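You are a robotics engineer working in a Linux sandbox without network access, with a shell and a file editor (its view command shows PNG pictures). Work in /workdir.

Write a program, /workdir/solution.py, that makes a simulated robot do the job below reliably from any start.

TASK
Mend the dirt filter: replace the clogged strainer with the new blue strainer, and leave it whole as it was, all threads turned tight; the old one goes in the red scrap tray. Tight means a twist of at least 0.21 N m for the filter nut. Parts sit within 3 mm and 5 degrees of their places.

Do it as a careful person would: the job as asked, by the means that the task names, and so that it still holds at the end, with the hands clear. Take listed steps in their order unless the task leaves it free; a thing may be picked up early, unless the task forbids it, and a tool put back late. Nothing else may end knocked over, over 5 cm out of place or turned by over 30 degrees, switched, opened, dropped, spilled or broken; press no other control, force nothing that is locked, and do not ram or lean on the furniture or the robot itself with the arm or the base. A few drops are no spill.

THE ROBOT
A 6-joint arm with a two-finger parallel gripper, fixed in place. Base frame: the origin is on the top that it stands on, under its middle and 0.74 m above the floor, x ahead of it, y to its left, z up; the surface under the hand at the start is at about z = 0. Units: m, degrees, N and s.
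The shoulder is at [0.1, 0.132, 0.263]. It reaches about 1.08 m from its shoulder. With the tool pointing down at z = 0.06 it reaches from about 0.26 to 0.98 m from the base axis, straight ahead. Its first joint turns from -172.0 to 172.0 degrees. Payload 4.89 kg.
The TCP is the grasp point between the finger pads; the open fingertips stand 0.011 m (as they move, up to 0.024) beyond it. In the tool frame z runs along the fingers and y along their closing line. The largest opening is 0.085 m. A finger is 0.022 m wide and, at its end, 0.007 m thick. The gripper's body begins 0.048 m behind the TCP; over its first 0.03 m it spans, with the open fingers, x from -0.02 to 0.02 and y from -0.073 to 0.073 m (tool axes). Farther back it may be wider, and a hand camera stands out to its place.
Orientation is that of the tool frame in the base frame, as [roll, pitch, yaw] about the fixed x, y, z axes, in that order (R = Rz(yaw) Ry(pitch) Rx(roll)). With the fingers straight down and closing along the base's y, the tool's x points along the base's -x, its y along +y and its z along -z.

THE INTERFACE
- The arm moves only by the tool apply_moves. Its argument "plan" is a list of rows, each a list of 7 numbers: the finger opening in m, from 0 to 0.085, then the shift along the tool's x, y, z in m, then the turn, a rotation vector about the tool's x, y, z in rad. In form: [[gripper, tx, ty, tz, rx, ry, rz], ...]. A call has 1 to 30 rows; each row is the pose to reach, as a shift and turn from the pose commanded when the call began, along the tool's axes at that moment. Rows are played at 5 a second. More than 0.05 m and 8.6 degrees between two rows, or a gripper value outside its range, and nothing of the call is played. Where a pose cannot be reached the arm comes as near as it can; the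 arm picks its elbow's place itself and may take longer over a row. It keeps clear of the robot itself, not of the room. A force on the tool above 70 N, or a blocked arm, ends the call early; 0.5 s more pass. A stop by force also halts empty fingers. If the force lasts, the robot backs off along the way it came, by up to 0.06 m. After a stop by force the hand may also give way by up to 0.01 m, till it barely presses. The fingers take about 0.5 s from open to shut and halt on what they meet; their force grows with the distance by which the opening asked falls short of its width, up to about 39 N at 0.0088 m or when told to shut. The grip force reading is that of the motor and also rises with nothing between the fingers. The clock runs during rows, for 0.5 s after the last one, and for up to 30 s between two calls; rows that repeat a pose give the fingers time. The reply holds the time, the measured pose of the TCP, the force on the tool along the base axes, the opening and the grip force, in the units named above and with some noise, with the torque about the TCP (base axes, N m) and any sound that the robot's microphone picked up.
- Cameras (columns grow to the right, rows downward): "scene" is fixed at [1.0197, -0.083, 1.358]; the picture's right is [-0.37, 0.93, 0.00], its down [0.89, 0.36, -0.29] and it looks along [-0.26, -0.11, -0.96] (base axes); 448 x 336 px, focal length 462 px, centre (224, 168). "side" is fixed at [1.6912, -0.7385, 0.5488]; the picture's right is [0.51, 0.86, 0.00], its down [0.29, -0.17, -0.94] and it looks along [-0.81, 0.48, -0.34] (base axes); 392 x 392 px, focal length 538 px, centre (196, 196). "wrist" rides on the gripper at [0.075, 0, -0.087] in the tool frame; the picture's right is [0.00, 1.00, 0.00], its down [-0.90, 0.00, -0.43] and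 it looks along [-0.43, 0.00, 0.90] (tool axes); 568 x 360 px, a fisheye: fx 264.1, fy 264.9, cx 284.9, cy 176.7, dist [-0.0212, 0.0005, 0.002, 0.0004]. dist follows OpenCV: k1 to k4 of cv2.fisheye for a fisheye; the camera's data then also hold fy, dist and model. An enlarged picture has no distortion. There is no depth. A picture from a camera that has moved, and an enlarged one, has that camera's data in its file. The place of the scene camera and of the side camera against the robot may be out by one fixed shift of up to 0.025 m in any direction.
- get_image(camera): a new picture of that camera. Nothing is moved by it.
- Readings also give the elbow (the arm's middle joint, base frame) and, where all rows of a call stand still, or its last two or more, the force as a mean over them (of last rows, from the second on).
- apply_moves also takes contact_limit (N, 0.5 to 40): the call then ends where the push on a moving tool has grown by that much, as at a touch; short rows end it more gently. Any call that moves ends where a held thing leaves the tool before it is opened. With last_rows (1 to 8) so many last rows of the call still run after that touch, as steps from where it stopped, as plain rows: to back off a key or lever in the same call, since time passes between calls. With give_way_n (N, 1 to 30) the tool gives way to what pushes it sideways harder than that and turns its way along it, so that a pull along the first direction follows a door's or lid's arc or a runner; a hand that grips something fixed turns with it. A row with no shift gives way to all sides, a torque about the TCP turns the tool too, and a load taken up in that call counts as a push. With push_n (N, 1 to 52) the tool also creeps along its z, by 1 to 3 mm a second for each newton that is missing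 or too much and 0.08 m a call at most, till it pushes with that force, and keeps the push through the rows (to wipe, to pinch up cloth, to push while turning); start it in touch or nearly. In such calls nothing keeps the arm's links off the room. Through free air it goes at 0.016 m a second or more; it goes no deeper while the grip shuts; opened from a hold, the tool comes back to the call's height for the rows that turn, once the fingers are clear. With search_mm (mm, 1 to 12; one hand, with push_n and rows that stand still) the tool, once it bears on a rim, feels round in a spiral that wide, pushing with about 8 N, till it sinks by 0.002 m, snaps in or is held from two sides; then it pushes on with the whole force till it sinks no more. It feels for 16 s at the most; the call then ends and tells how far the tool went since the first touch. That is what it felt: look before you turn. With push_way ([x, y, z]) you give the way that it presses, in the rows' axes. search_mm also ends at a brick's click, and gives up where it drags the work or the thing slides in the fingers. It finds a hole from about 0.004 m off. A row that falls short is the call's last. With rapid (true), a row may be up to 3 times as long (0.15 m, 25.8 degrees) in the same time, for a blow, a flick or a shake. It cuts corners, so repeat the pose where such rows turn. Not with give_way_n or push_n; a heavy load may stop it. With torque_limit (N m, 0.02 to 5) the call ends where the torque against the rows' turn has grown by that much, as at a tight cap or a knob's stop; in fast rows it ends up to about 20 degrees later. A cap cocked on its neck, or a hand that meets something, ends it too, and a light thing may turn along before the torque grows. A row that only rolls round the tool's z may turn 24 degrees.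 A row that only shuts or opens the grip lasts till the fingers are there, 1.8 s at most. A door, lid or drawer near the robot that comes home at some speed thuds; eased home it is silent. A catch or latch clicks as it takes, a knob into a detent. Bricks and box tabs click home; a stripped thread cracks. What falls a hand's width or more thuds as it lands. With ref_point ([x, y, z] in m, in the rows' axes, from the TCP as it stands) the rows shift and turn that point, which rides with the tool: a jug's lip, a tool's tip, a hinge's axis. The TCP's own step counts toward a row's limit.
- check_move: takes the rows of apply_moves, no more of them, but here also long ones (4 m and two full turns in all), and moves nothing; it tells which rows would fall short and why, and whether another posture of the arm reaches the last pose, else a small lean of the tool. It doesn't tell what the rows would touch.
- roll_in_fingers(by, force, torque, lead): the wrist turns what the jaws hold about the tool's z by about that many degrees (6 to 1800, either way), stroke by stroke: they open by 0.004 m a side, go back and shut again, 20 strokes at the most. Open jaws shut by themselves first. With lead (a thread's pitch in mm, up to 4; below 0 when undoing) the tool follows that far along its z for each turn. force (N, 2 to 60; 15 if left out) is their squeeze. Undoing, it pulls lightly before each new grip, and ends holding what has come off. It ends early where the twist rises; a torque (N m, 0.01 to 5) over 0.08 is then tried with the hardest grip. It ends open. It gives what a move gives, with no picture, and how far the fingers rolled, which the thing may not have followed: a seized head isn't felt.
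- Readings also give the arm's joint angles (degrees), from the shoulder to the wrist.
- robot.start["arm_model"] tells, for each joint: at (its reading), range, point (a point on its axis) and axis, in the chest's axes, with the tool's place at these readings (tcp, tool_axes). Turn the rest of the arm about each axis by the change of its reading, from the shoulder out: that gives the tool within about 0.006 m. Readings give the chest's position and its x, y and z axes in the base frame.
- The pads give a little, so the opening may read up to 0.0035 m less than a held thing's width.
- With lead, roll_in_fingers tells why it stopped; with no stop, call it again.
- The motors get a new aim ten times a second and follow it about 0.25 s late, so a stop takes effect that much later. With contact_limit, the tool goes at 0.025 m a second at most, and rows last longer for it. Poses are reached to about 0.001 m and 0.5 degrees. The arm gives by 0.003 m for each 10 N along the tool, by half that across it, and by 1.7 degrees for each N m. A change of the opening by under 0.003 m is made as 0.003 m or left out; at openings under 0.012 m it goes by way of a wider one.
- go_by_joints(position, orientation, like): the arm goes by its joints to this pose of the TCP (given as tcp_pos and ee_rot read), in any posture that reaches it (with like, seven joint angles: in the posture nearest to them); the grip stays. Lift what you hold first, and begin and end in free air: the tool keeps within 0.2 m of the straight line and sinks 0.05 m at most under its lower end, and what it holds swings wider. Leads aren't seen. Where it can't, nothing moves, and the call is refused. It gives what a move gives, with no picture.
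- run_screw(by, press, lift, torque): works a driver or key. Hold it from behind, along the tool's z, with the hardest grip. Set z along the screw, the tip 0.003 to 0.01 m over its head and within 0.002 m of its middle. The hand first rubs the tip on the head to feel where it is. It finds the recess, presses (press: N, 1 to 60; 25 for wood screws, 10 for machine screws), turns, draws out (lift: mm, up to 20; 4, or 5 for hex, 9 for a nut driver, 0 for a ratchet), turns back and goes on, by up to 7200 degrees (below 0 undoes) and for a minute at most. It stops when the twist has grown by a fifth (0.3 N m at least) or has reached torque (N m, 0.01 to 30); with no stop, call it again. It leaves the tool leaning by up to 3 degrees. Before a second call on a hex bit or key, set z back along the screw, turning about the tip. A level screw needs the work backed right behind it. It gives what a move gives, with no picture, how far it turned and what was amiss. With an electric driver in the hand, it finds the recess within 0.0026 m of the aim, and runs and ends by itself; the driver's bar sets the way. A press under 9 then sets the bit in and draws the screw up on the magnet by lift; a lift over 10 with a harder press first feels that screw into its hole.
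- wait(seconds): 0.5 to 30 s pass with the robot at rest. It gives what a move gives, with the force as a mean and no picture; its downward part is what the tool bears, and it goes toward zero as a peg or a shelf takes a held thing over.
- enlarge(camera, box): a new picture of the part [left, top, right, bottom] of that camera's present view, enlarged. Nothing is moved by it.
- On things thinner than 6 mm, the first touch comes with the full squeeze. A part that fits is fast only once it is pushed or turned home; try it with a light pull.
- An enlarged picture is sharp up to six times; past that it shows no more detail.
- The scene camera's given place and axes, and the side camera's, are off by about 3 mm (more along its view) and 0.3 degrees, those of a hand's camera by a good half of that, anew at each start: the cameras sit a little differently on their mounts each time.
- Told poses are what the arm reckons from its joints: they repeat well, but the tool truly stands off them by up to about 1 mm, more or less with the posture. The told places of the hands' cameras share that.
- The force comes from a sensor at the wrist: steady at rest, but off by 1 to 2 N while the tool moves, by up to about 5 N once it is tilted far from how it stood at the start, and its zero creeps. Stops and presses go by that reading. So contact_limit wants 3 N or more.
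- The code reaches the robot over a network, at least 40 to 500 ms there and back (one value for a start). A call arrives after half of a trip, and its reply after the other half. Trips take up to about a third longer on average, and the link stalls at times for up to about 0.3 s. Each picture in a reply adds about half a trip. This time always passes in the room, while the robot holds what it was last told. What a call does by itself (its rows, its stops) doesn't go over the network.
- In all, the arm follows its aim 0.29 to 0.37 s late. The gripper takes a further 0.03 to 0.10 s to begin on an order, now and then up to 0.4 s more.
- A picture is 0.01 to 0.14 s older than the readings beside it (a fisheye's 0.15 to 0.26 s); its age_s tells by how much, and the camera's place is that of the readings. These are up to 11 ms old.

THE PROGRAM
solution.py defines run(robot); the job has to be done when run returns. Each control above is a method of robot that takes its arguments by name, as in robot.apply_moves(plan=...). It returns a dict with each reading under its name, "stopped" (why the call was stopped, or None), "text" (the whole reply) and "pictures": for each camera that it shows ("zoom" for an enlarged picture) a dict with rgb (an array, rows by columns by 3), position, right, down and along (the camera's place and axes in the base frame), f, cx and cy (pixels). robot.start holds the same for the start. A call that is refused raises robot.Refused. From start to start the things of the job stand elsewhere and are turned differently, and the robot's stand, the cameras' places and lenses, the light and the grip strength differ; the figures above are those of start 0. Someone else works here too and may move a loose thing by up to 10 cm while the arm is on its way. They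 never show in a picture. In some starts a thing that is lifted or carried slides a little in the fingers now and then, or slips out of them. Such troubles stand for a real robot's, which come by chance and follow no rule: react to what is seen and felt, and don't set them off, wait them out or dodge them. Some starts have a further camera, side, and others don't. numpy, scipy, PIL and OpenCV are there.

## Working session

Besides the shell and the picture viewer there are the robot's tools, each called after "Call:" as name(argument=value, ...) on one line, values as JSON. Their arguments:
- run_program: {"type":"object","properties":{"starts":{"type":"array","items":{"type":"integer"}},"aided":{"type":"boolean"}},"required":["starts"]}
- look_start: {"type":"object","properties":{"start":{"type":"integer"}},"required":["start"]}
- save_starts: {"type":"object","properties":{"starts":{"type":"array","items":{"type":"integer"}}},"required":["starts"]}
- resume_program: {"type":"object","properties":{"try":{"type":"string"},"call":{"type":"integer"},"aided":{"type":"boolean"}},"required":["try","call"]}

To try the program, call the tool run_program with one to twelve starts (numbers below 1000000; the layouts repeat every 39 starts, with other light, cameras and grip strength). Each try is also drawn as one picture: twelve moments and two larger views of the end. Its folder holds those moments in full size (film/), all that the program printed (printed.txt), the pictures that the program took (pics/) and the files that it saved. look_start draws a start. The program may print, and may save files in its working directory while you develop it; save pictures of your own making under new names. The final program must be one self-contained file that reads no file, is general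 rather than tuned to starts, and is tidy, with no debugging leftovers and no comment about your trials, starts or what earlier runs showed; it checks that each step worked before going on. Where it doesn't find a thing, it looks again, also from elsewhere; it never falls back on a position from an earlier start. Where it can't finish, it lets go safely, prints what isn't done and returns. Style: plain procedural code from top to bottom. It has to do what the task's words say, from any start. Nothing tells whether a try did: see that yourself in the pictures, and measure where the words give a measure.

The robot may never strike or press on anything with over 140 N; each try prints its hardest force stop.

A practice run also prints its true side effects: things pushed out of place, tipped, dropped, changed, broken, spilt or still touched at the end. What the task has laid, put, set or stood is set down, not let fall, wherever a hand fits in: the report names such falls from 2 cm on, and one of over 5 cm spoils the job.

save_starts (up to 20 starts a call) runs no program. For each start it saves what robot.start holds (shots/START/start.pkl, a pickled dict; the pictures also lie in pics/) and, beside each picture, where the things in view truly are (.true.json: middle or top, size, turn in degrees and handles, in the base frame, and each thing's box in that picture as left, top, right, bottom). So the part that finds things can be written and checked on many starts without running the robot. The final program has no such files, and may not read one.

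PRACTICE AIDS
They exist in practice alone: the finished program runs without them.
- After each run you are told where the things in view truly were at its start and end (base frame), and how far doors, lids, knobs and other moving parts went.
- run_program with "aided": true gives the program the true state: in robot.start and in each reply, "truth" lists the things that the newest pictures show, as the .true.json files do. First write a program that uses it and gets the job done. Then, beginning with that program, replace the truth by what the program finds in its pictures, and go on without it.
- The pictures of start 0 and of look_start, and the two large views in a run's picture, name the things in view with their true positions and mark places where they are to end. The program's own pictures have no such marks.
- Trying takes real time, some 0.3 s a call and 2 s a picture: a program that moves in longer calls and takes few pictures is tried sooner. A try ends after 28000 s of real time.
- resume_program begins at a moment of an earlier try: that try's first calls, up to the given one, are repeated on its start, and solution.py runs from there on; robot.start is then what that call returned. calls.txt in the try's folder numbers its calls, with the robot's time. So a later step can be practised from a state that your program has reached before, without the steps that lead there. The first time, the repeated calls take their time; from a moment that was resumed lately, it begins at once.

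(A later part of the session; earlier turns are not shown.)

```bash
cd /workdir && cat dev/p3_motion.py dev/p4_find.py
```

```text
# ---------------------------------------------------------------- moving

def note(bot, reply):
    """Keep the readings of a reply."""
    bot.reply = reply
    bot.tcp = np.array(reply["tcp_pos"], float)
    bot.axes = Rotation.from_euler("xyz", reply["ee_rot"], degrees=True).as_matrix()
    bot.roll = reply["joint angles"][-1]


def pointing_down(yaw, lean=0.0):
    """Tool axes with the fingers down, the camera towards yaw and the wrist leaning away from it (rad)."""
    return Rotation.from_euler("xyz", [np.pi, -lean, yaw]).as_matrix()


def yaw_of(axes):
    return np.arctan2(axes[0, 1], -axes[1, 1])


def inward_yaw(place):
    """The yaw that has the camera on the robot's side of a place."""
    return np.arctan2(place[1], place[0]) + np.pi


def within_reach(bot, place, z):
    """The point at height z nearest to a place that the TCP reaches with the hand down."""
    radius = max(distance(place, bot.column), 1e-6)
    allowed = np.clip(radius, 0.3 if z > 0.25 else 0.1, 0.91 - 0.6 * z ** 2)
    return point(bot.column + (place[:2] - bot.column) * allowed / radius, z)


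def play(bot, rows, **limits):
    """Play rows and tell whether the call was stopped. A part lost on the way is a mishap."""
    aim = bot.aim + bot.aim_axes @ rows[-1][1:4]
    aim_axes = bot.aim_axes @ Rotation.from_rotvec(rows[-1][4:]).as_matrix()
    note(bot, bot.robot.apply_moves(plan=[[float(x) for x in row] for row in rows], **limits))
    bot.gap = rows[-1][0]
    # Rows count from the commanded pose, so that is kept, and drawn towards the measured one.
    miss, skew = bot.tcp - aim, Rotation.from_matrix(bot.axes @ aim_axes.T).as_rotvec()
    share = 1.0 if bot.reply["stopped"] or np.linalg.norm(miss) > 0.003 or np.linalg.norm(skew) > 0.03 else 0.25
    bot.aim, bot.aim_axes = aim + share * miss, Rotation.from_rotvec(share * skew).as_matrix() @ aim_axes
    if bot.held and bot.reply["finger_gap"] < bot.gap + 0.0015:
        name, bot.held = bot.held, None
        bot.places[name] = point(bot.tcp, 0.0)
        raise Mishap(f"the {name} slipped out of the fingers")
    return bool(bot.reply["stopped"])


def way_to(bot, target, axes):
    """The shift and turn, along the tool's axes, from the commanded pose to another."""
    return np.append(bot.aim_axes.T @ (target - bot.aim), Rotation.from_matrix(bot.aim_axes.T @ axes).as_rotvec())


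def can_reach(bot, target, axes):
    """Whether the arm gets from here to over a pose and down to it."""
    plan = [[bot.gap, *map(float, way_to(bot, place, axes))] for place in (point(target, TRAVEL_Z), target)]
    return "would fall short" not in bot.robot.check_move(plan=plan)["text"]


def move(bot, target, axes=None, gap=None, step=0.04, contact=None):
    """Move the TCP along a straight line. With contact (N), tell whether it touched on the way."""
    axes = bot.aim_axes if axes is None else axes
    gap = bot.gap if gap is None else gap
    limits = {"contact_limit": contact} if contact else {}
    while True:
        way = way_to(bot, target, axes)
        count = int(max(np.linalg.norm(way[:3]) / step, np.degrees(np.linalg.norm(way[3:])) / 8.3)) + 1
        if play(bot, [[gap, *way * k / count] for k in range(1, min(count, 30) + 1)], **limits):
            if contact:
                return True
            raise Mishap("a move was stopped: " + bot.reply["stopped"])
        if count <= 30:
            return False


def rise(bot, z):
    if bot.tcp[2] < z - 0.002:
        move(bot, point(bot.aim, z), step=0.03)


def travel(bot, target, axes, gap=None):
    """Go over the filter and the parts to a pose in free air."""
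    overhang = bot.tcp[2] - held_foot(bot)[2] + 0.012 if bot.held else 0.0
    far = distance(bot.tcp, target) > 0.01
    if far:
        rise(bot, max(TRAVEL_Z, STUD_TOP + overhang))
    face(bot, yaw_of(axes) - inward_yaw(target) + inward_yaw(bot.tcp))
    if far and target[2] < bot.tcp[2] - 0.005:
        move(bot, within_reach(bot, target, bot.tcp[2]), axes, gap)
    move(bot, target, axes, gap)


def fly(bot, place):
    """Go high over a place, where the hand passes over everything; empty fingers open."""
    if bot.tcp[2] < SEARCH_Z - 0.01:
        move(bot, within_reach(bot, bot.tcp, SEARCH_Z))
    travel(bot, within_reach(bot, place, SEARCH_Z), pointing_down(inward_yaw(place)), None if bot.held else 0.085)


def roll_rows(gap, degrees, start=(0, 0, 0), shift=(0, 0, 0), pivot=(0, 0, 0), pace=23.5):
    """Rows that roll the tool about the line through pivot while it shifts on from start."""
    count = int(abs(degrees) / pace) + 1
    rows = []
    for share in np.arange(1, count + 1) / count:
        turn = np.radians(degrees) * share * UP
        swing = pivot - Rotation.from_rotvec(turn).apply(pivot)
        rows.append([gap, *(start + share * np.array(shift) + swing), *turn])
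    return rows


def roll_to(bot, roll):
    """Roll the hand in free air till its last joint reads roll."""
    if bot.axes[2, 2] > -0.99:
        move(bot, bot.aim, pointing_down(yaw_of(bot.axes)))
    if play(bot, roll_rows(bot.gap, roll - bot.roll)):
        raise Mishap("a roll of the hand was stopped: " + bot.reply["stopped"])


def face(bot, yaw):
    """Roll the hand to a yaw that lies far off, the way round that keeps its last joint in range."""
    roll = (bot.roll - np.degrees(yaw - yaw_of(bot.aim_axes)) + 180) % 360 - 180
    if abs(roll - bot.roll) > 40:
        roll_to(bot, np.clip(roll, -STROKE_END, STROKE_END))


def set_jaws(bot, gap):
    play(bot, [[gap, 0, 0, 0, 0, 0, 0]])


def close_on(bot, name, width=None):
    """Grip a part and check by the opening that it is between the pads."""
    part = PARTS[name]
    width, opening = width or part.width, bot.gap
    set_jaws(bot, width - part.squeeze)
    if abs(bot.reply["finger_gap"] - width) > 0.003:
        set_jaws(bot, max(opening, width + 0.012))
        raise Mishap(f"the fingers did not close on the {name}")
    bot.held = name
    axis = bot.aim_axes.T @ UP
    bot.grasp = SimpleNamespace(top=(part.height - part.hold) * axis, axis=axis)


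def let_go(bot):
    """Open the fingers round the held part, and keep where it was left."""
    name = bot.held
    bot.places[name] = held_foot(bot)
    bot.held = None
    set_jaws(bot, min(bot.gap + 0.022, 0.085))


def held_foot(bot):
    """The middle of the held part's foot in the base frame."""
    return bot.tcp + bot.axes @ (bot.grasp.top - PARTS[bot.held].height * bot.grasp.axis)


def pose_for(bot, foot, yaw):
    """The TCP's place and axes that have the held part upright with its foot at foot."""
    axes = pointing_down(yaw)
    axes = Rotation.align_vectors([UP], [axes @ bot.grasp.axis])[0].as_matrix() @ axes
    return foot - axes @ (bot.grasp.top - PARTS[bot.held].height * bot.grasp.axis), axes


# ---------------------------------------------------------------- finding things

def wide_look(bot):
    note(bot, bot.robot.wait(seconds=0.5))  # the picture is older than the readings beside it
    return remounted(bot.robot.get_image(camera="wrist")["pictures"]["wrist"], bot.mount)


def close_look(bot, middle, half):
    """An enlarged wrist picture of what lies within half of a point."""
    note(bot, bot.robot.wait(seconds=0.5))
    lens = bot.lens
    right, down, along = (bot.axes @ camera_axes(lens)).T
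    cam = dict(lens, position=bot.tcp + bot.axes @ lens["position"], right=right, down=down, along=along)
    u, v = project(cam, middle + half * np.array([[1, 0, 0], [-1, 0, 0], [0, 1, 0], [0, -1, 0], [0, 0, -0.5]]))
    rows, columns = lens["rgb"].shape[:2]
    side = int(np.clip(1.1 * max(np.ptp(u), np.ptp(v)), 60, rows - 40))
    left = int(np.clip((u.min() + u.max() - side) / 2, 0, columns - side))
    top = int(np.clip((v.min() + v.max() - side) / 2, 0, rows - side))
    reply = bot.robot.enlarge(camera="wrist", box=[left, top, left + side, top + side])
    return remounted(reply["pictures"]["zoom"], bot.mount)


def see_part(bot, name, foot, spread=0.008, rises=(0.0,), on_stud=False):
    """Look closely for an upright part with its foot near foot; gives its foot, or None."""
    part = PARTS[name]
    top = foot + part.height * UP
    fit = measure_ring(part, close_look(bot, top, part.rim + spread + 0.004), top, spread, rises, on_stud)
    return fit.top - part.height * UP if fit and fit.quality > 0.73 else None


def read_scene(cam):
    """Rough places of the mat, the filter, the scrap tray and the blue strainer, where they show."""
    cell = 0.004
    seen = {}
    rgb, places = top_view(cam, np.zeros(3), 1.15, cell)
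    mats = blobs(cv2.medianBlur(coloured(rgb, "mat").astype(np.uint8), 5))
    if not mats:
        return seen
    mat = hull(mats[0])
    seen["mat"] = places[mat].mean(axis=0)
    off_mat = depth_inside(~mat, cell)
    near_mat = off_mat < 0.3

    def at_height(mask, z):
        sight = places[mask].mean(axis=0) - cam["position"]
        return cam["position"] + sight * (1 - z / cam["position"][2])

    brass = coloured(rgb, "yellow") & (depth_inside(mat, cell) > 0.02)
    if brass.sum() * cell ** 2 > 0.0005:
        seen["filter"] = at_height(brass, 0.07)
    reds = blobs(coloured(rgb, "red") & near_mat)
    if reds and reds[0].sum() * cell ** 2 > 0.004:
        seen["scrap tray"] = at_height(hull(reds[0]), 0.015)
    white = cv2.blur(coloured(rgb, "white").astype(np.float32), (21, 21))
    bluish = coloured(rgb, "blue") & near_mat & (off_mat > 0.012)
    blues = [blob for blob in blobs(cv2.dilate(bluish.astype(np.uint8), None))
             if 0.001 < blob.sum() * cell ** 2 < 0.003 and white[blob].mean() > 0.25]
    if blues:
        best = max(blues, key=lambda blob: blob.sum() * white[blob].mean())
        seen["blue strainer"] = at_height(best, 0.045)
    return seen


def hint(bot, thing):
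    """Where the scene camera has seen a thing, or sees it now; None if it does not."""
    if thing not in bot.hints:
        bot.hints = {**read_scene(bot.robot.get_image(camera="scene")["pictures"]["scene"]), **bot.hints}
    return bot.hints[thing] + bot.scene_shift if thing in bot.hints else None


def viewpoints(first, middle, radius):
    """Places to look from: the likeliest one, if there is one, then a ring round middle."""
    ring = [middle[:2] + radius * heading(inward_yaw(middle) + k * np.pi / 3) for k in range(6)]
    return ([] if first is None else [first]) + ring


def look_down_from(bot, place):
    fly(bot, place)
    return wide_look(bot)


def spot_upright(bot, name, cam, around):
    """Look closer at what may be an upright part in a wide picture; gives its foot, or None."""
    part = PARTS[name]
    for top in ring_candidates(part, cam, around + part.height * UP, 0.22, 4):
        foot = see_part(bot, name, top - part.height * UP, 0.012, (0.0, 0.008))
        if foot is not None and abs(foot[2] - around[2]) < 0.016:
            return foot
    return None


def find_filter(bot):
    """Find the nut on the filter, first in the scene picture and then from above."""
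    bot.hints = read_scene(bot.robot.start["pictures"]["scene"])
    if "filter" not in bot.hints:
        fly(bot, bot.tcp * 0.6)
        hint(bot, "filter")
    middle = bot.hints.get("mat", bot.tcp)
    for place in viewpoints(bot.hints.get("filter", middle), middle, 0.2):
        foot = spot_upright(bot, "nut", look_down_from(bot, place), point(place, PARTS["nut"].seat))
        if foot is not None:
            break
    else:
        raise Unfinished("the filter was not found")
    bot.stud = foot[:2]
    bot.yaw = inward_yaw(foot)
    if "filter" in bot.hints and distance(foot, bot.hints["filter"]) < 0.05:
        bot.scene_shift = point(foot - bot.hints["filter"], 0.0)


def calibrate(bot):
    """See the nut from several sides, and solve for the stud's place and the camera's true mount."""
    nut = PARTS["nut"]
    top_z = nut.seat + nut.height
    glare = 1.006  # the bright nut looks that much larger against the dark bowl
    views = []
    for z, roll in ((0.27, None), (0.175, None), (0.175, -110.0), (0.175, 70.0), (0.175, STROKE_END)):
        if roll is None:
            travel(bot, point(bot.stud, z), pointing_down(bot.yaw), gap=0.07)
        else:
            roll_to(bot, roll)
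        top = point(bot.stud, top_z)
        cam = close_look(bot, top, nut.rim + 0.012)
        fit = measure_ring(nut, cam, top, 0.01, (0.0, 0.004, -0.004))
        if fit:
            views.append((cam, glare * camera_axes(cam).T @ (fit.top - cam["position"])))
    if len(views) < 4:
        raise Mishap("the nut was not seen well enough")

    def misses(q):
        out = [q[:3] / 0.002, q[3:6] / 0.0035, [(q[8] - top_z) / 0.0005]]
        for cam, seen in views:
            cam = remounted(cam, q[:6])
            miss = camera_axes(cam).T @ (q[6:] - cam["position"]) - seen
            range_ = np.linalg.norm(seen)
            along = miss @ seen / range_
            out += [(miss - along * seen / range_) / 0.00015, [along / (0.03 * range_ ** 2)]]
        return np.concatenate(out)

    result = least_squares(misses, [0, 0, 0, 0, 0, 0, *bot.stud, top_z], x_scale=0.001, loss="soft_l1")
    if np.abs(result.fun[7:]).max() > 6:
        raise Mishap("the views of the nut do not agree")
    bot.mount += result.x[:6]
    bot.stud = result.x[6:8]
    for name in ("nut", "seal collar", "bowl", "ring magnet", "clogged strainer"):
        bot.places[name] = point(bot.stud, PARTS[name].seat)


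def survey(bot):
    """Take pictures of the bench as it is, against which a part that goes astray will show."""
    inward, left = heading(bot.yaw), heading(bot.yaw - np.pi / 2)
    places = [bot.stud + offset for offset in (0.2 * -inward, 0.15 * left, 0.12 * inward)]
    return [(place, look_down_from(bot, place)) for place in places]


def free_spot(bot):
    """A place on the mat near the filter, with room round it."""
    cell = 0.003
    away = -heading(bot.yaw)
    left = heading(bot.yaw - np.pi / 2)
    for offset in (0.05 * away, 0.1 * left, 0.18 * away):
        travel(bot, within_reach(bot, bot.stud + offset, 0.3), pointing_down(bot.yaw), gap=0.085)
        rgb, places = top_view(wide_look(bot), point(bot.stud, 0.0), 0.45, cell)
        room = depth_inside(cv2.medianBlur(coloured(rgb, "mat").astype(np.uint8), 5), cell)
        for place in bot.places.values():
            room = np.minimum(room, np.linalg.norm(places[..., :2] - place[:2], axis=2) - 0.02)
        offsets = places[..., :2] - bot.stud
        from_filter = np.linalg.norm(offsets, axis=2)
        radius = np.linalg.norm(places[..., :2] - bot.column, axis=2)
        usable = (from_filter > 0.16) & (radius > 0.3) & (radius < 0.82)
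        # The forearm passes on the right of the hand, so the left is the roomier side.
        cost = from_filter - 0.3 * offsets @ left + 8 * np.maximum(0.075 - room, 0)
        cost[~usable | (room < 0.055)] = np.inf
        if np.isfinite(cost.min()):
            return places[np.unravel_index(cost.argmin(), cost.shape)]
    raise Unfinished("there is no free place on the mat")


def see_scrap_tray(cam, around):
    """A point well inside the scrap tray, if a wrist picture shows the tray; else None."""
    cell = 0.002
    rgb, places = top_view(cam, point(around, 0.02), 0.3, cell)
    reds = blobs(coloured(rgb, "red"))
    if not reds or reds[0].sum() * cell ** 2 < 0.005:
        return None
    room = depth_inside(hull(reds[0]), cell)
    if room.max() < 0.04:
        return None
    return point(places[room > room.max() - 0.01].mean(axis=0), 0.004)


def find_scrap_tray(bot):
    """Look for the scrap tray from above, first where the scene camera has it."""
    first = hint(bot, "scrap tray")
    for place in viewpoints(first, bot.hints.get("mat", bot.stud), 0.3):
        seen = see_scrap_tray(look_down_from(bot, place), place)
        if seen is not None:
            return seen
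    raise Unfinished("the scrap tray was not found")


def is_seated(bot, name):
    """Whether a part sits in its place on the stud, as seen from above it."""
    part = PARTS[name]
    travel(bot, point(bot.stud, 0.175), pointing_down(yaw_of(bot.aim_axes)), gap=part.width + 0.02)
    foot = see_part(bot, name, point(bot.stud, part.seat), on_stud=name != "nut")
    return foot is not None and distance(foot, bot.stud) < 0.002 and abs(foot[2] - part.seat) < 0.0025


def grip_axes(bot, name, foot):
    """Tool axes for gripping an upright part: straight down, or leaning where the arm would meet its stand."""
    target = foot + (PARTS[name].hold - 0.01) * UP
    if can_reach(bot, target, pointing_down(bot.yaw)):
        return pointing_down(bot.yaw)
    travel(bot, point(bot.stud, max(bot.tcp[2], TRAVEL_Z)), pointing_down(bot.yaw))
    for lean in np.radians([0, 12, 24, 36, 45]):
        for turn in np.radians([60, 30, 0, 90, -30]):
            axes = pointing_down(inward_yaw(foot) + turn, lean)
            if can_reach(bot, target, axes):
                return axes
    raise Unfinished(f"the {name} is out of reach")


def is_on_stud(bot, place):
    return distance(place, bot.stud) < 0.01


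def nearest_other(bot, name, place):
    """How far a place is from the nearest of the other parts."""
    return min(distance(place, other_place) for other, other_place in bot.places.items() if other != name)


def is_crowded(bot, name, place):
    """Whether the filter or another part is too near a place for the usual grip."""
    return not is_on_stud(bot, place) and (distance(place, bot.stud) < NEAR_FILTER
                                           or nearest_other(bot, name, place) < 0.06)


def see_in_place(bot, name):
    """The foot of a part, if it stands upright and free at its last known place; else None."""
    part = PARTS[name]
    foot = bot.places[name]
    if is_on_stud(bot, foot):
        travel(bot, point(bot.stud, 0.175), pointing_down(bot.yaw), gap=part.width + 0.024)
        rises = np.arange(0, part.meets - part.seat + 0.004, 0.006)
        return see_part(bot, name, point(bot.stud, part.seat), 0.008, rises, on_stud=True)
    if is_crowded(bot, name, foot):
        return None
    look_z = max(0.105, foot[2] + part.height + 0.05)
    travel(bot, point(foot, look_z), grip_axes(bot, name, foot), gap=part.width + 0.024)
    foot = see_part(bot, name, foot, 0.012, (0.0, 0.005))
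    return foot if foot is not None and -0.004 < foot[2] < 0.008 else None  # a nut on its head seems sunk


def see_body(bot, name, around):
    """Look from three sides at what may be a part in any pose; gives its middle and axis, or None."""
    part = PARTS[name]
    cams = []
    for side in (0.0, 0.15, -0.15):
        fly(bot, around[:2] + side * heading(inward_yaw(around) + np.pi / 2))
        cams.append(close_look(bot, around, 0.06))
        body = fit_body(part, cams, around)
        if body.quality < (0.45 if part.height > 0.04 else 0.6) + (0.0 if side else 0.08):
            return None
    lowest = body.middle[2] + farthest(part, body.axis, -UP)[2]
    if distance(body.middle, bot.stud) < 0.06:  # the filter head itself can pass for a part
        return body if lowest > part.seat - 0.008 or abs(lowest) < 0.004 or body.quality > 0.8 else None
    return body if -0.012 < lowest < 0.02 and nearest_other(bot, name, body.middle) > 0.018 else None


def standing(part, foot):
    return SimpleNamespace(middle=foot + part.height / 2 * UP, axis=UP)


def likely_places(bot, name):
    """Where a part may have got to: what is new since the survey, one picture after another, and the stud."""
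    part = PARTS[name]
    others = np.array([standing(PARTS[other], foot).middle for other, foot in bot.places.items() if other != name])
    doubtful = []
    for place, before in sorted(bot.survey, key=lambda view: distance(view[0], bot.places[name])):
        cam = look_down_from(bot, place)
        eye = cam["position"]
        for patch in new_patches(part, cam, before)[:5]:
            if np.linalg.norm(np.cross(others - eye, unit(patch - eye)), axis=1).min() > 0.04:
                yield patch
            else:  # another part stands in that line of sight
                doubtful.append(patch)
    yield standing(part, point(bot.stud, part.seat)).middle
    yield from doubtful


def search(bot, name):
    """Look from above for a part that stands or has fallen; gives its middle and axis."""
    last = bot.places.get(name)
    if last is not None:
        for _ in range(2):  # it may still be rolling the first time
            examined = []
            for around in likely_places(bot, name):
                if all(np.linalg.norm(around - other) > 0.02 for other in examined):
                    examined.append(around)
                    body = see_body(bot, name, around)
                    if body:
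                        return body
    for place in viewpoints(hint(bot, name) if last is None else last, bot.stud, 0.27):
        foot = spot_upright(bot, name, look_down_from(bot, place), point(place, 0.0))
        if foot is not None:
            return standing(PARTS[name], foot)
    raise Unfinished(f"the {name} was not found")


def check_grasp(bot):
    """Measure how the held part lies in the hand, and tell whether that is squarely enough."""
    part = PARTS[bot.held]
    top = bot.tcp + bot.axes @ bot.grasp.top
    fit = measure_ring(part, close_look(bot, top, part.rim + 0.012), top, 0.008,
                       (0.0, -0.004, -0.008, -0.012, 0.004), may_lean=bot.axes[2, 2] < -0.87)
    if fit is None:
        return False
    top, axis = bot.axes.T @ (fit.top - bot.tcp), bot.axes.T @ fit.axis
    lean = np.degrees(np.linalg.norm(axis - bot.grasp.axis))
    bot.grasp = SimpleNamespace(top=top, axis=axis if lean > 1.5 else bot.grasp.axis)
    sunk = -top @ axis - (part.hold - part.height)
    aside = np.linalg.norm(np.cross(top, axis))
    return lean < 3 and aside < 0.003 and sunk < 0.25 * part.height
```

```bash
cd /workdir && cat dev/p4b_fallen.py
```

```text
# ---------------------------------------------------------------- fallen parts

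def in_the_clear(bot, points, place):
    """The share of the points that a survey picture shows against the mat, or against ground like that at place."""
    clear = np.zeros(len(points), bool)
    for _, cam in bot.survey:
        pixels = np.float32(project(cam, np.vstack([point(place, 0.0), points])[None]))
        rgb = cv2.remap(cam["rgb"], *pixels, cv2.INTER_LINEAR)
        ground, behind = rgb[0, 0].astype(float), rgb[0, 1:]
        clear |= coloured(rgb, "mat")[0, 1:] | (np.abs(behind - ground).max(axis=1) < 0.2 * ground.max() - 8)
    return clear.mean()


def has_room(bot, name, place):
    """Whether the hand can lean every way at a place."""
    ring = np.array([point(place[:2] + 0.08 * heading(k * np.pi / 12), 0.0) for k in range(24)])
    return (distance(place, bot.stud) > 0.15 and nearest_other(bot, name, place) > 0.08
            and 0.35 < distance(place, bot.column) < 0.75 and in_the_clear(bot, ring, place) > 0.9)


def hand_points(target, axes, gap):
    """Points all over the fingers, their links, the gripper's body and the camera."""
    boxes = [((-0.011, gap / 2, -0.02), (0.011, gap / 2 + 0.008, 0.022)),
             ((-0.02, gap / 2, -0.08), (0.02, 0.065, -0.025)),
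             ((-0.04, 0, -0.16), (0.04, 0.04, -0.05)),
             ((0.05, 0, -0.11), (0.1, 0.03, -0.07))]
    grid = np.mgrid[0:1:5j, 0:1:5j, 0:1:5j].reshape(3, -1).T
    half = np.vstack([low + grid * np.subtract(high, low) for low, high in boxes])
    return target + np.vstack([half, half * [1, -1, 1]]) @ axes.T


def wrist_points(target, axes):
    """The middles of the wrist's joints; the forearm comes from the robot on the hand's right."""
    right = point(heading(inward_yaw(target) + np.pi / 2), 0.0)
    return target + np.cumsum([-0.242 * axes[:, 2], 0.1 * unit(np.cross(axes[:, 2], right)), 0.127 * right], axis=0)


def awkwardness(bot, name, target, axes, gap):
    """A cost for a pose of the hand at a part: it grows where the hand would meet something or leans badly."""
    posts = [(bot.stud, 0.034, PARTS["bowl"].seat), (bot.stud, 0.004, STUD_TOP)] + [
        (place, PARTS[other].width / 2, place[2] + PARTS[other].height)
        for other, place in bot.places.items() if other != name]
    depth = max(
        margin + np.minimum(radius - np.linalg.norm(points[:, :2] - place[:2], axis=1), top - points[:, 2]).max()
        for points, margin in ((hand_points(target, axes, gap), 0.006), (wrist_points(target, axes), 0.07))
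        for place, radius, top in posts)
    wrist = -axes[:2, 2]  # it leans best outward and to the left, away from the forearm
    lean, amiss = np.linalg.norm(wrist), 1 - unit(wrist) @ heading(inward_yaw(target) - 0.75 * np.pi)
    turn = 1 - np.cos(yaw_of(axes) - yaw_of(bot.aim_axes))
    return (300 * max(depth, 0) + 0.1 * lean * (1 + amiss) + 10 * max(lean - 0.55, 0) * max(amiss - 0.3, 0)
            + 0.1 * turn)


def unsteadiness(part, axis, lean):
    """A cost for setting a part down at a lean of the hand, with its axis given in the tool's frame.

    Upright is best, then on its side, then on its head; in between it would topple.
    """
    tilt = np.degrees(np.arccos(np.clip((pointing_down(0.0, lean) @ axis)[2], -1, 1)))
    tilt = min(tilt, 180 - tilt) if part.reversible else tilt
    return np.interp(tilt, [0, 20, 35, 70, 80, 100, 110, 160, 170], [0, 0.2, 4, 4, 1, 1, 4, 4, 2])


def cheapest(bot, options):
    """The cheapest of the options for a pose that the arm can reach."""
    for option in sorted(options, key=lambda option: option.cost)[:25]:
        if can_reach(bot, option.target, option.axes):
            return option
    raise Unfinished("a fallen part is out of reach")


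def is_flat(body):
    return abs(body.axis[2]) > 0.75


def grip_body(bot, name, body, roomy):
    """Grip a part in any pose, across its round side or else by its ends, so that it can be turned upright."""
    part = PARTS[name]
    middle = point(body.middle, max(body.middle[2], -farthest(part, body.axis, -UP)[2]))
    fly(bot, middle)
    options = []
    for turn in np.radians(np.arange(0, 360, 30 if is_flat(body) else 90)):
        for lean in LEANS:
            axes = pointing_down(np.arctan2(body.axis[1], body.axis[0]) + turn, lean)
            axis = axes.T @ body.axis
            width = part.height if abs(axis[1]) > 0.7 else part.width
            gap = min(1.3 * width + 0.013, 0.085)
            target = middle - 0.013 * axes[:, 2]
            cost = (awkwardness(bot, name, target, axes, gap) + min(unsteadiness(part, axis, end) for end in LEANS)
                    + sum(3 for failed in bot.failed_grips if np.abs(failed - axes).max() < 0.4))
            if not roomy:
                points = hand_points(target, axes, gap)
                cost += sum(weight * (1 - in_the_clear(bot, points[points[:, 2] < target[2] + z], middle))
                            for z, weight in ((0.01, 8), (0.1, 4)))
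            options.append(SimpleNamespace(cost=cost, target=target, axes=axes, width=width, gap=gap))
    grip = cheapest(bot, options)
    bot.failed_grips.append(grip.axes)
    travel(bot, point(grip.target, TRAVEL_Z + 0.02), grip.axes, grip.gap)
    if move(bot, grip.target, step=0.005, contact=5):
        if bot.tcp[2] > grip.target[2] + 0.013:
            raise Mishap(f"the hand met something on its way down to the {name}")
        move(bot, bot.aim + 0.002 * UP)  # the fingertips come off the bench
    close_on(bot, name, grip.width)
    bot.failed_grips.clear()
    top = middle + part.height / 2 * body.axis
    bot.grasp = SimpleNamespace(top=bot.axes.T @ (top - bot.tcp), axis=bot.axes.T @ body.axis)


def turn_over_spot(bot, name, spot):
    """Take the held part to just over a spot, turned as near to upright as it can be set down."""
    part = PARTS[name]
    middle = bot.grasp.top - part.height / 2 * bot.grasp.axis
    if move(bot, bot.aim + 0.04 * UP, step=0.005, contact=15):
        raise Mishap(f"the {name} is caught")
    if distance(bot.tcp, spot) > 0.03:
        if distance(bot.tcp, bot.hints.get("mat", bot.stud)) > 0.35:
            fly(bot, spot)
        travel(bot, point(spot, 0.1), pointing_down(inward_yaw(spot)))
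    options = []
    for turn in np.radians(np.arange(-120, 121, 30)):
        for lean in LEANS:
            axes = pointing_down(inward_yaw(spot) + turn, lean)
            target = spot - axes @ middle + max(-farthest(part, axes @ bot.grasp.axis, -UP)[2], 0.016) * UP
            cost = awkwardness(bot, name, target, axes, bot.gap + 0.022) + unsteadiness(part, bot.grasp.axis, lean)
            options.append(SimpleNamespace(cost=cost, target=target, axes=axes))
    pose = cheapest(bot, options)
    face(bot, yaw_of(pose.axes))
    move(bot, pose.target + 0.03 * UP, pose.axes, step=0.015)


def set_right(bot, name, body, roomy):
    """Turn a part towards upright: where it is, if that place is roomy, and else on a free spot."""
    spot = point(body.middle, 0.0) if roomy else free_spot(bot)
    grip_body(bot, name, body, roomy)
    try:
        turn_over_spot(bot, name, spot)
    finally:
        if bot.held:
            middle = bot.grasp.top - PARTS[name].height / 2 * bot.grasp.axis
            move(bot, point(bot.aim, 0.0), step=0.004, contact=5)
            let_go(bot)
            bot.places[name] = point(bot.tcp + bot.axes @ middle, 0.0)
    rise(bot, TRAVEL_Z)


def locate(bot, name):
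    """The foot of a part, measured from close above it. One that has moved is sought, and stood up if need be."""
    part = PARTS[name]
    for _ in range(10):
        last = bot.places.get(name)
        foot = None if last is None else see_in_place(bot, name)
        if foot is not None:
            bot.places[name] = foot
            return foot
        body = search(bot, name)
        bot.places[name] = point(body.middle, 0.0)
        crowded = is_crowded(bot, name, body.middle)
        if is_flat(body):
            if not crowded and (last is None or distance(body.middle, last) > 0.008):
                continue
            on_its_head = not (crowded or part.reversible or is_on_stud(bot, body.middle))
            body.axis = -UP if on_its_head else UP  # from close above it was not upright
        set_right(bot, name, body, has_room(bot, name, body.middle))
    raise Unfinished(f"the {name} could not be stood up")
```

```bash
cd /workdir && cat dev/p5_job.py
```

```text
# ---------------------------------------------------------------- handling parts

def pick_up(bot, name, foot):
    """Come down on a part that stands under the hand, on the stud or elsewhere, and grip it."""
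    part = PARTS[name]
    move(bot, foot + max(part.height + 0.03, part.hold + 0.012) * UP)
    try:
        if move(bot, foot + part.hold * UP, step=0.005, contact=6):
            raise Mishap(f"the fingers met something on their way down to the {name}")
        close_on(bot, name)
    except Mishap:
        rise(bot, TRAVEL_Z)
        if not is_on_stud(bot, foot) and distance(locate(bot, name), foot) < 0.003:  # it needs another grip
            bot.failed_grips.append(bot.aim_axes)
            set_right(bot, name, standing(part, foot), False)
        raise


def carry(bot, foot):
    """Lift the held part clear of the stud and take it over a place, still at that height."""
    yaw = yaw_of(bot.aim_axes)
    top_of_way = STUD_TOP + 0.012
    if held_foot(bot)[2] < top_of_way - 0.002:
        move(bot, bot.aim + (top_of_way - held_foot(bot)[2]) * UP, step=0.025)
    elif held_foot(bot)[2] > top_of_way + 0.05:
        move(bot, within_reach(bot, foot, bot.tcp[2]), step=0.03)
    move(bot, *pose_for(bot, point(foot, top_of_way), yaw), step=0.03)


def set_down(bot, foot):
    """Lower the held part till it stands, and let go of it."""
    yaw = yaw_of(bot.aim_axes)
    check_grasp(bot)
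    move(bot, *pose_for(bot, foot + 0.01 * UP, yaw), step=0.03)
    if not move(bot, *pose_for(bot, foot - 0.008 * UP, yaw), step=0.004, contact=4):
        raise Mishap(f"the {bot.held} found nothing to stand on")
    let_go(bot)


def put_aside(bot, name):
    """Stand the held part on its place on the mat, and see that it stands there."""
    carry(bot, bot.spots[name])
    set_down(bot, bot.spots[name])
    locate(bot, name)


def is_scrapped(bot, name):
    """Whether a part stands well inside the scrap tray, as seen from above it."""
    foot = locate(bot, name)
    rise(bot, TRAVEL_Z + 0.02)
    tray = see_scrap_tray(wide_look(bot), foot)
    return tray is not None and distance(foot, tray) < 0.04


def put_in_scrap(bot, name):
    """Stand the held part in the scrap tray, and see that it is there."""
    for _ in range(4):
        carry(bot, within_reach(bot, bot.scrap, 0.2))
        seen = see_scrap_tray(wide_look(bot), bot.tcp)
        bot.scrap = find_scrap_tray(bot) if seen is None else seen
        if seen is not None and distance(seen, bot.tcp) < 0.05:
            break
    else:
        raise Mishap("the hand did not get over the scrap tray")
    set_down(bot, within_reach(bot, seen, seen[2]))
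    if not is_scrapped(bot, name):
        raise Mishap(f"the {name} is not in the scrap tray")


def present_to_stud(bot, name, roll=None):
    """Bring the held part squarely over the stud, to just above where its close fit begins."""
    part = PARTS[name]
    source = point(bot.places[name], 0.0)
    carry(bot, bot.stud)
    if roll is not None:
        roll_to(bot, roll)
    yaw = yaw_of(bot.aim_axes)
    if not check_grasp(bot):
        carry(bot, source)
        set_down(bot, source)
        raise Mishap(f"the {name} did not lie squarely in the fingers")
    if move(bot, *pose_for(bot, point(bot.stud, part.meets + 0.004), yaw), step=0.005, contact=6):
        raise Mishap(f"the {name} met something on its way down")
    return yaw


def put_on_stud(bot, name):
    """Slide the held part down the stud to its seat, let go, and see that it sits there."""
    part = PARTS[name]
    yaw = present_to_stud(bot, name)
    for _ in range(5):
        move(bot, *pose_for(bot, point(bot.stud, part.seat - 0.006), yaw), step=0.004, contact=6)
        if held_foot(bot)[2] < part.seat + 0.002:
            break
        # It has caught on an edge: circle a little under a light press.
        circle = [point(0.0007 * heading(k * np.pi / 4), -0.0015) for k in range(9)] + [-0.0015 * UP]
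        play(bot, [[bot.gap, *bot.aim_axes.T @ shift, 0, 0, 0] for shift in circle])
    else:
        raise Mishap(f"the {name} does not come home")
    let_go(bot)
    if not is_seated(bot, name):
        raise Mishap(f"the {name} does not sit in its place")


def back_off(bot):
    """After a mishap, go straight up into free air."""
    try:
        rise(bot, TRAVEL_Z + 0.02)
    except Mishap as mishap:
        print(mishap)


def retry(bot, step, *args):
    """Do a step, starting it anew after each mishap."""
    for _ in range(8):
        try:
            return step(bot, *args)
        except Mishap as mishap:
            print(f"{mishap}; trying again")
            back_off(bot)
    raise Unfinished("a step kept failing")


def transfer(bot, name, deliver):
    """Find a part and pick it up, unless the hand has it already, and deliver it."""
    if bot.held != name:
        foot = locate(bot, name)
        if deliver is put_aside and has_room(bot, name, foot):
            return  # it has slipped, and can wait where it stands
        pick_up(bot, name, foot)
    deliver(bot, name)


# ---------------------------------------------------------------- the nut

def reach_round_nut(bot, roll, z):
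    """With the fingers open round the nut, roll the hand to roll and centre it on the stud."""
    if abs(roll - bot.roll) > 2:
        roll_to(bot, roll)
    if distance(bot.aim, bot.stud) > 0.0004 or abs(bot.aim[2] - z) > 0.0007 or bot.aim_axes[2, 2] > -0.99997:
        move(bot, point(bot.stud, z), pointing_down(yaw_of(bot.aim_axes)), step=0.01)


def stroke(bot, degrees, press, gap, pivot=(0, 0, 0), pace=23.5, **limits):
    """Turn the nut with the jaws at gap, following its lead and pressing (m, down) on top of it."""
    lead = PITCH * degrees / 360
    rows = roll_rows(gap, degrees, shift=(0, 0, lead + press), pivot=pivot, pace=pace)
    return play(bot, [[gap, 0, 0, 0, 0, 0, 0]] * (gap != bot.gap) + rows + [rows[-1]] * 2, **limits)


def release_nut(bot, press):
    """Take the press off the nut and open the fingers round it."""
    bot.held = None
    play(bot, [[gap, 0, 0, -press, 0, 0, 0] for gap in (bot.gap, PARTS["nut"].width + 0.012)])


def undo_nut(bot):
    """Unscrew the nut stroke by stroke, pulling lightly, and end holding it."""
    nut = PARTS["nut"]
    pull = 0.002
    z = bot.places["nut"][2] + nut.hold
    travel(bot, point(bot.stud, z + 0.025), pointing_down(yaw_of(bot.aim_axes)), gap=nut.width + 0.014)
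    if move(bot, point(bot.stud, z), step=0.005, contact=6):
        raise Mishap("the fingers met something on their way down to the nut")
    for count in range(14):
        reach_round_nut(bot, STROKE_END, z)
        before = bot.tcp[2]
        if stroke(bot, -STROKE_END - bot.roll, -pull, nut.width - (0.012 if count == 0 else nut.squeeze)):
            release_nut(bot, 0.0)
            raise Mishap("a stroke on the nut was stopped")
        if bot.reply["finger_gap"] < nut.width - 0.003:
            raise Mishap("the nut is not between the fingers")
        risen = bot.tcp[2] - before
        if risen > PITCH * 2 * STROKE_END / 360 + pull / 2:
            if not move(bot, bot.aim + 0.008 * UP, step=0.003, contact=5):
                close_on(bot, "nut")
                return
            release_nut(bot, 0.0)
        else:
            release_nut(bot, -pull)
        z += min(risen, PITCH)
        bot.places["nut"] = point(bot.stud, z - nut.hold)
    raise Unfinished("the nut does not come off")


def take_nut_off(bot):
    if bot.on_thread:
        undo_nut(bot)
        bot.on_thread = False
        move(bot, bot.aim + 0.012 * UP)
        face(bot, bot.yaw)
    transfer(bot, "nut", put_aside)


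def start_nut(bot, name):
    """Set the held nut on the stud and turn it till a light pull shows that the thread has taken."""
    nut = PARTS[name]
    yaw = present_to_stud(bot, name, -STROKE_END)
    touched = move(bot, *pose_for(bot, point(bot.stud, STUD_TOP - 0.007), yaw), step=0.003, contact=4)
    if not touched or held_foot(bot)[2] < STUD_TOP - 0.005:
        raise Mishap("the nut did not meet the stud")
    pivot = point(bot.grasp.top, 0.0)
    if stroke(bot, STROKE_END - bot.roll, 0.0015, bot.gap, pivot, torque_limit=0.15):
        stroke(bot, -STROKE_END - bot.roll, 0.0, bot.gap, pivot)
        raise Mishap("the nut binds on the first turn")
    before = bot.tcp[2]
    play(bot, [[bot.gap, 0, 0, -0.004 * share, 0, 0, 0] for share in (0.5, 1, 1)])
    if bot.tcp[2] - before > 0.0015:
        raise Mishap("the thread did not take")
    bot.places[name] = point(bot.stud, held_foot(bot)[2])
    release_nut(bot, -0.0025)
    bot.on_thread = True


def tighten_nut(bot):
    """Run the nut down in long strokes, then turn it tight in small steps."""
    nut = PARTS["nut"]
    press = 0.001
    z = bot.places["nut"][2] + nut.hold
    for _ in range(14):
        reach_round_nut(bot, -STROKE_END, z)
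        before = bot.tcp[2]
        near_home = z - nut.hold - nut.seat < 0.002
        snug = stroke(bot, 240 if near_home else STROKE_END - bot.roll, press, nut.width - nut.squeeze,
                      pace=9 if near_home else 23.5, torque_limit=0.12)
        z += bot.tcp[2] - before
        bot.places["nut"] = point(bot.stud, z - nut.hold)
        snug = snug or bot.reply["torque"][2] > 0.14
        release_nut(bot, 0.0 if snug else press)
        if snug and turn_tight(bot, z):
            return
    raise Unfinished("the nut does not come tight")


def turn_tight(bot, z):
    """Turn the nut by small steps in the hardest grip; tell whether it has come tight."""
    reach_round_nut(bot, min(bot.roll, 70.0), z)
    zero = bot.reply["torque"][2]
    set_jaws(bot, 0.0)
    degrees, readings, greatest = 3.0, [0.0], 0.0
    while greatest < TIGHT and bot.roll < STROKE_END:
        play(bot, roll_rows(0.0, degrees, shift=(0, 0, PITCH * degrees / 360)))
        readings.append(bot.reply["torque"][2] - zero)
        felt = np.mean(readings[-2:])  # a single reading jitters
        if felt < greatest - 0.15:  # the pads ride over the knurl where the grip is too weak for more
            break
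        greatest = max(greatest, felt)
    release_nut(bot, 0.0)
    return greatest > TIGHT - 0.07


def put_nut_on(bot):
    if not bot.on_thread:
        transfer(bot, "nut", start_nut)
    tighten_nut(bot)
    rise(bot, 0.175)
    if not is_seated(bot, "nut"):
        raise Unfinished("the nut is tight but does not sit in its place")


# ---------------------------------------------------------------- the job

def begin(robot):
    """The record of what is known of the robot and the parts."""
    bot = SimpleNamespace(robot=robot, gap=0.085, held=None, grasp=None, mount=np.zeros(6), stud=None, yaw=None,
                          on_thread=True, hints={}, scene_shift=np.zeros(3), places={}, spots={}, scrap=None,
                          survey=[], failed_grips=[])
    note(bot, robot.start)
    bot.aim, bot.aim_axes = bot.tcp, bot.axes
    bot.column = np.add(robot.start["chest position"], robot.start["arm_model"]["point"][0])[:2]
    cam = robot.start["pictures"]["wrist"]
    bot.lens = dict(cam, position=bot.axes.T @ (cam["position"] - bot.tcp),
                    **{way: bot.axes.T @ cam[way] for way in ("right", "down", "along")})
    return bot


def give_up(bot):
    """Stand a held part somewhere safe and lift the hand clear."""
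    try:
        if bot.held:
            spot = bot.spots.get(bot.held, bot.spots.get("nut"))
            carry(bot, spot)
            set_down(bot, spot)
    except Mishap as mishap:
        print(mishap)
    back_off(bot)


def run(robot):
    bot = begin(robot)
    doing = "finding the filter"
    try:
        retry(bot, find_filter)
        retry(bot, calibrate)
        bot.survey = retry(bot, survey)

        doing = "taking off the nut"
        bot.spots["nut"] = retry(bot, free_spot)
        retry(bot, take_nut_off)
        for name in ("seal collar", "bowl", "ring magnet"):
            doing = f"taking off the {name}"
            bot.spots[name] = retry(bot, free_spot)
            retry(bot, transfer, name, put_aside)

        doing = "scrapping the clogged strainer"
        bot.scrap = retry(bot, find_scrap_tray)
        retry(bot, transfer, "clogged strainer", put_in_scrap)

        for name in ("blue strainer", "ring magnet", "bowl", "seal collar"):
            doing = f"putting on the {name}"
            retry(bot, transfer, name, put_on_stud)
        doing = "putting on the nut"
        retry(bot, put_nut_on)

        doing = "checking the scrap tray"
        if not retry(bot, is_scrapped, "clogged strainer"):
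            retry(bot, transfer, "clogged strainer", put_in_scrap)
        fly(bot, bot.stud)
        print("Done: the blue strainer is in, the nut is tight and the clogged strainer is in the scrap tray.")
    except (Unfinished, Mishap, robot.Refused) as trouble:
        print(f"Not done: {doing}, and all that comes after it ({trouble}).")
        give_up(bot)
```

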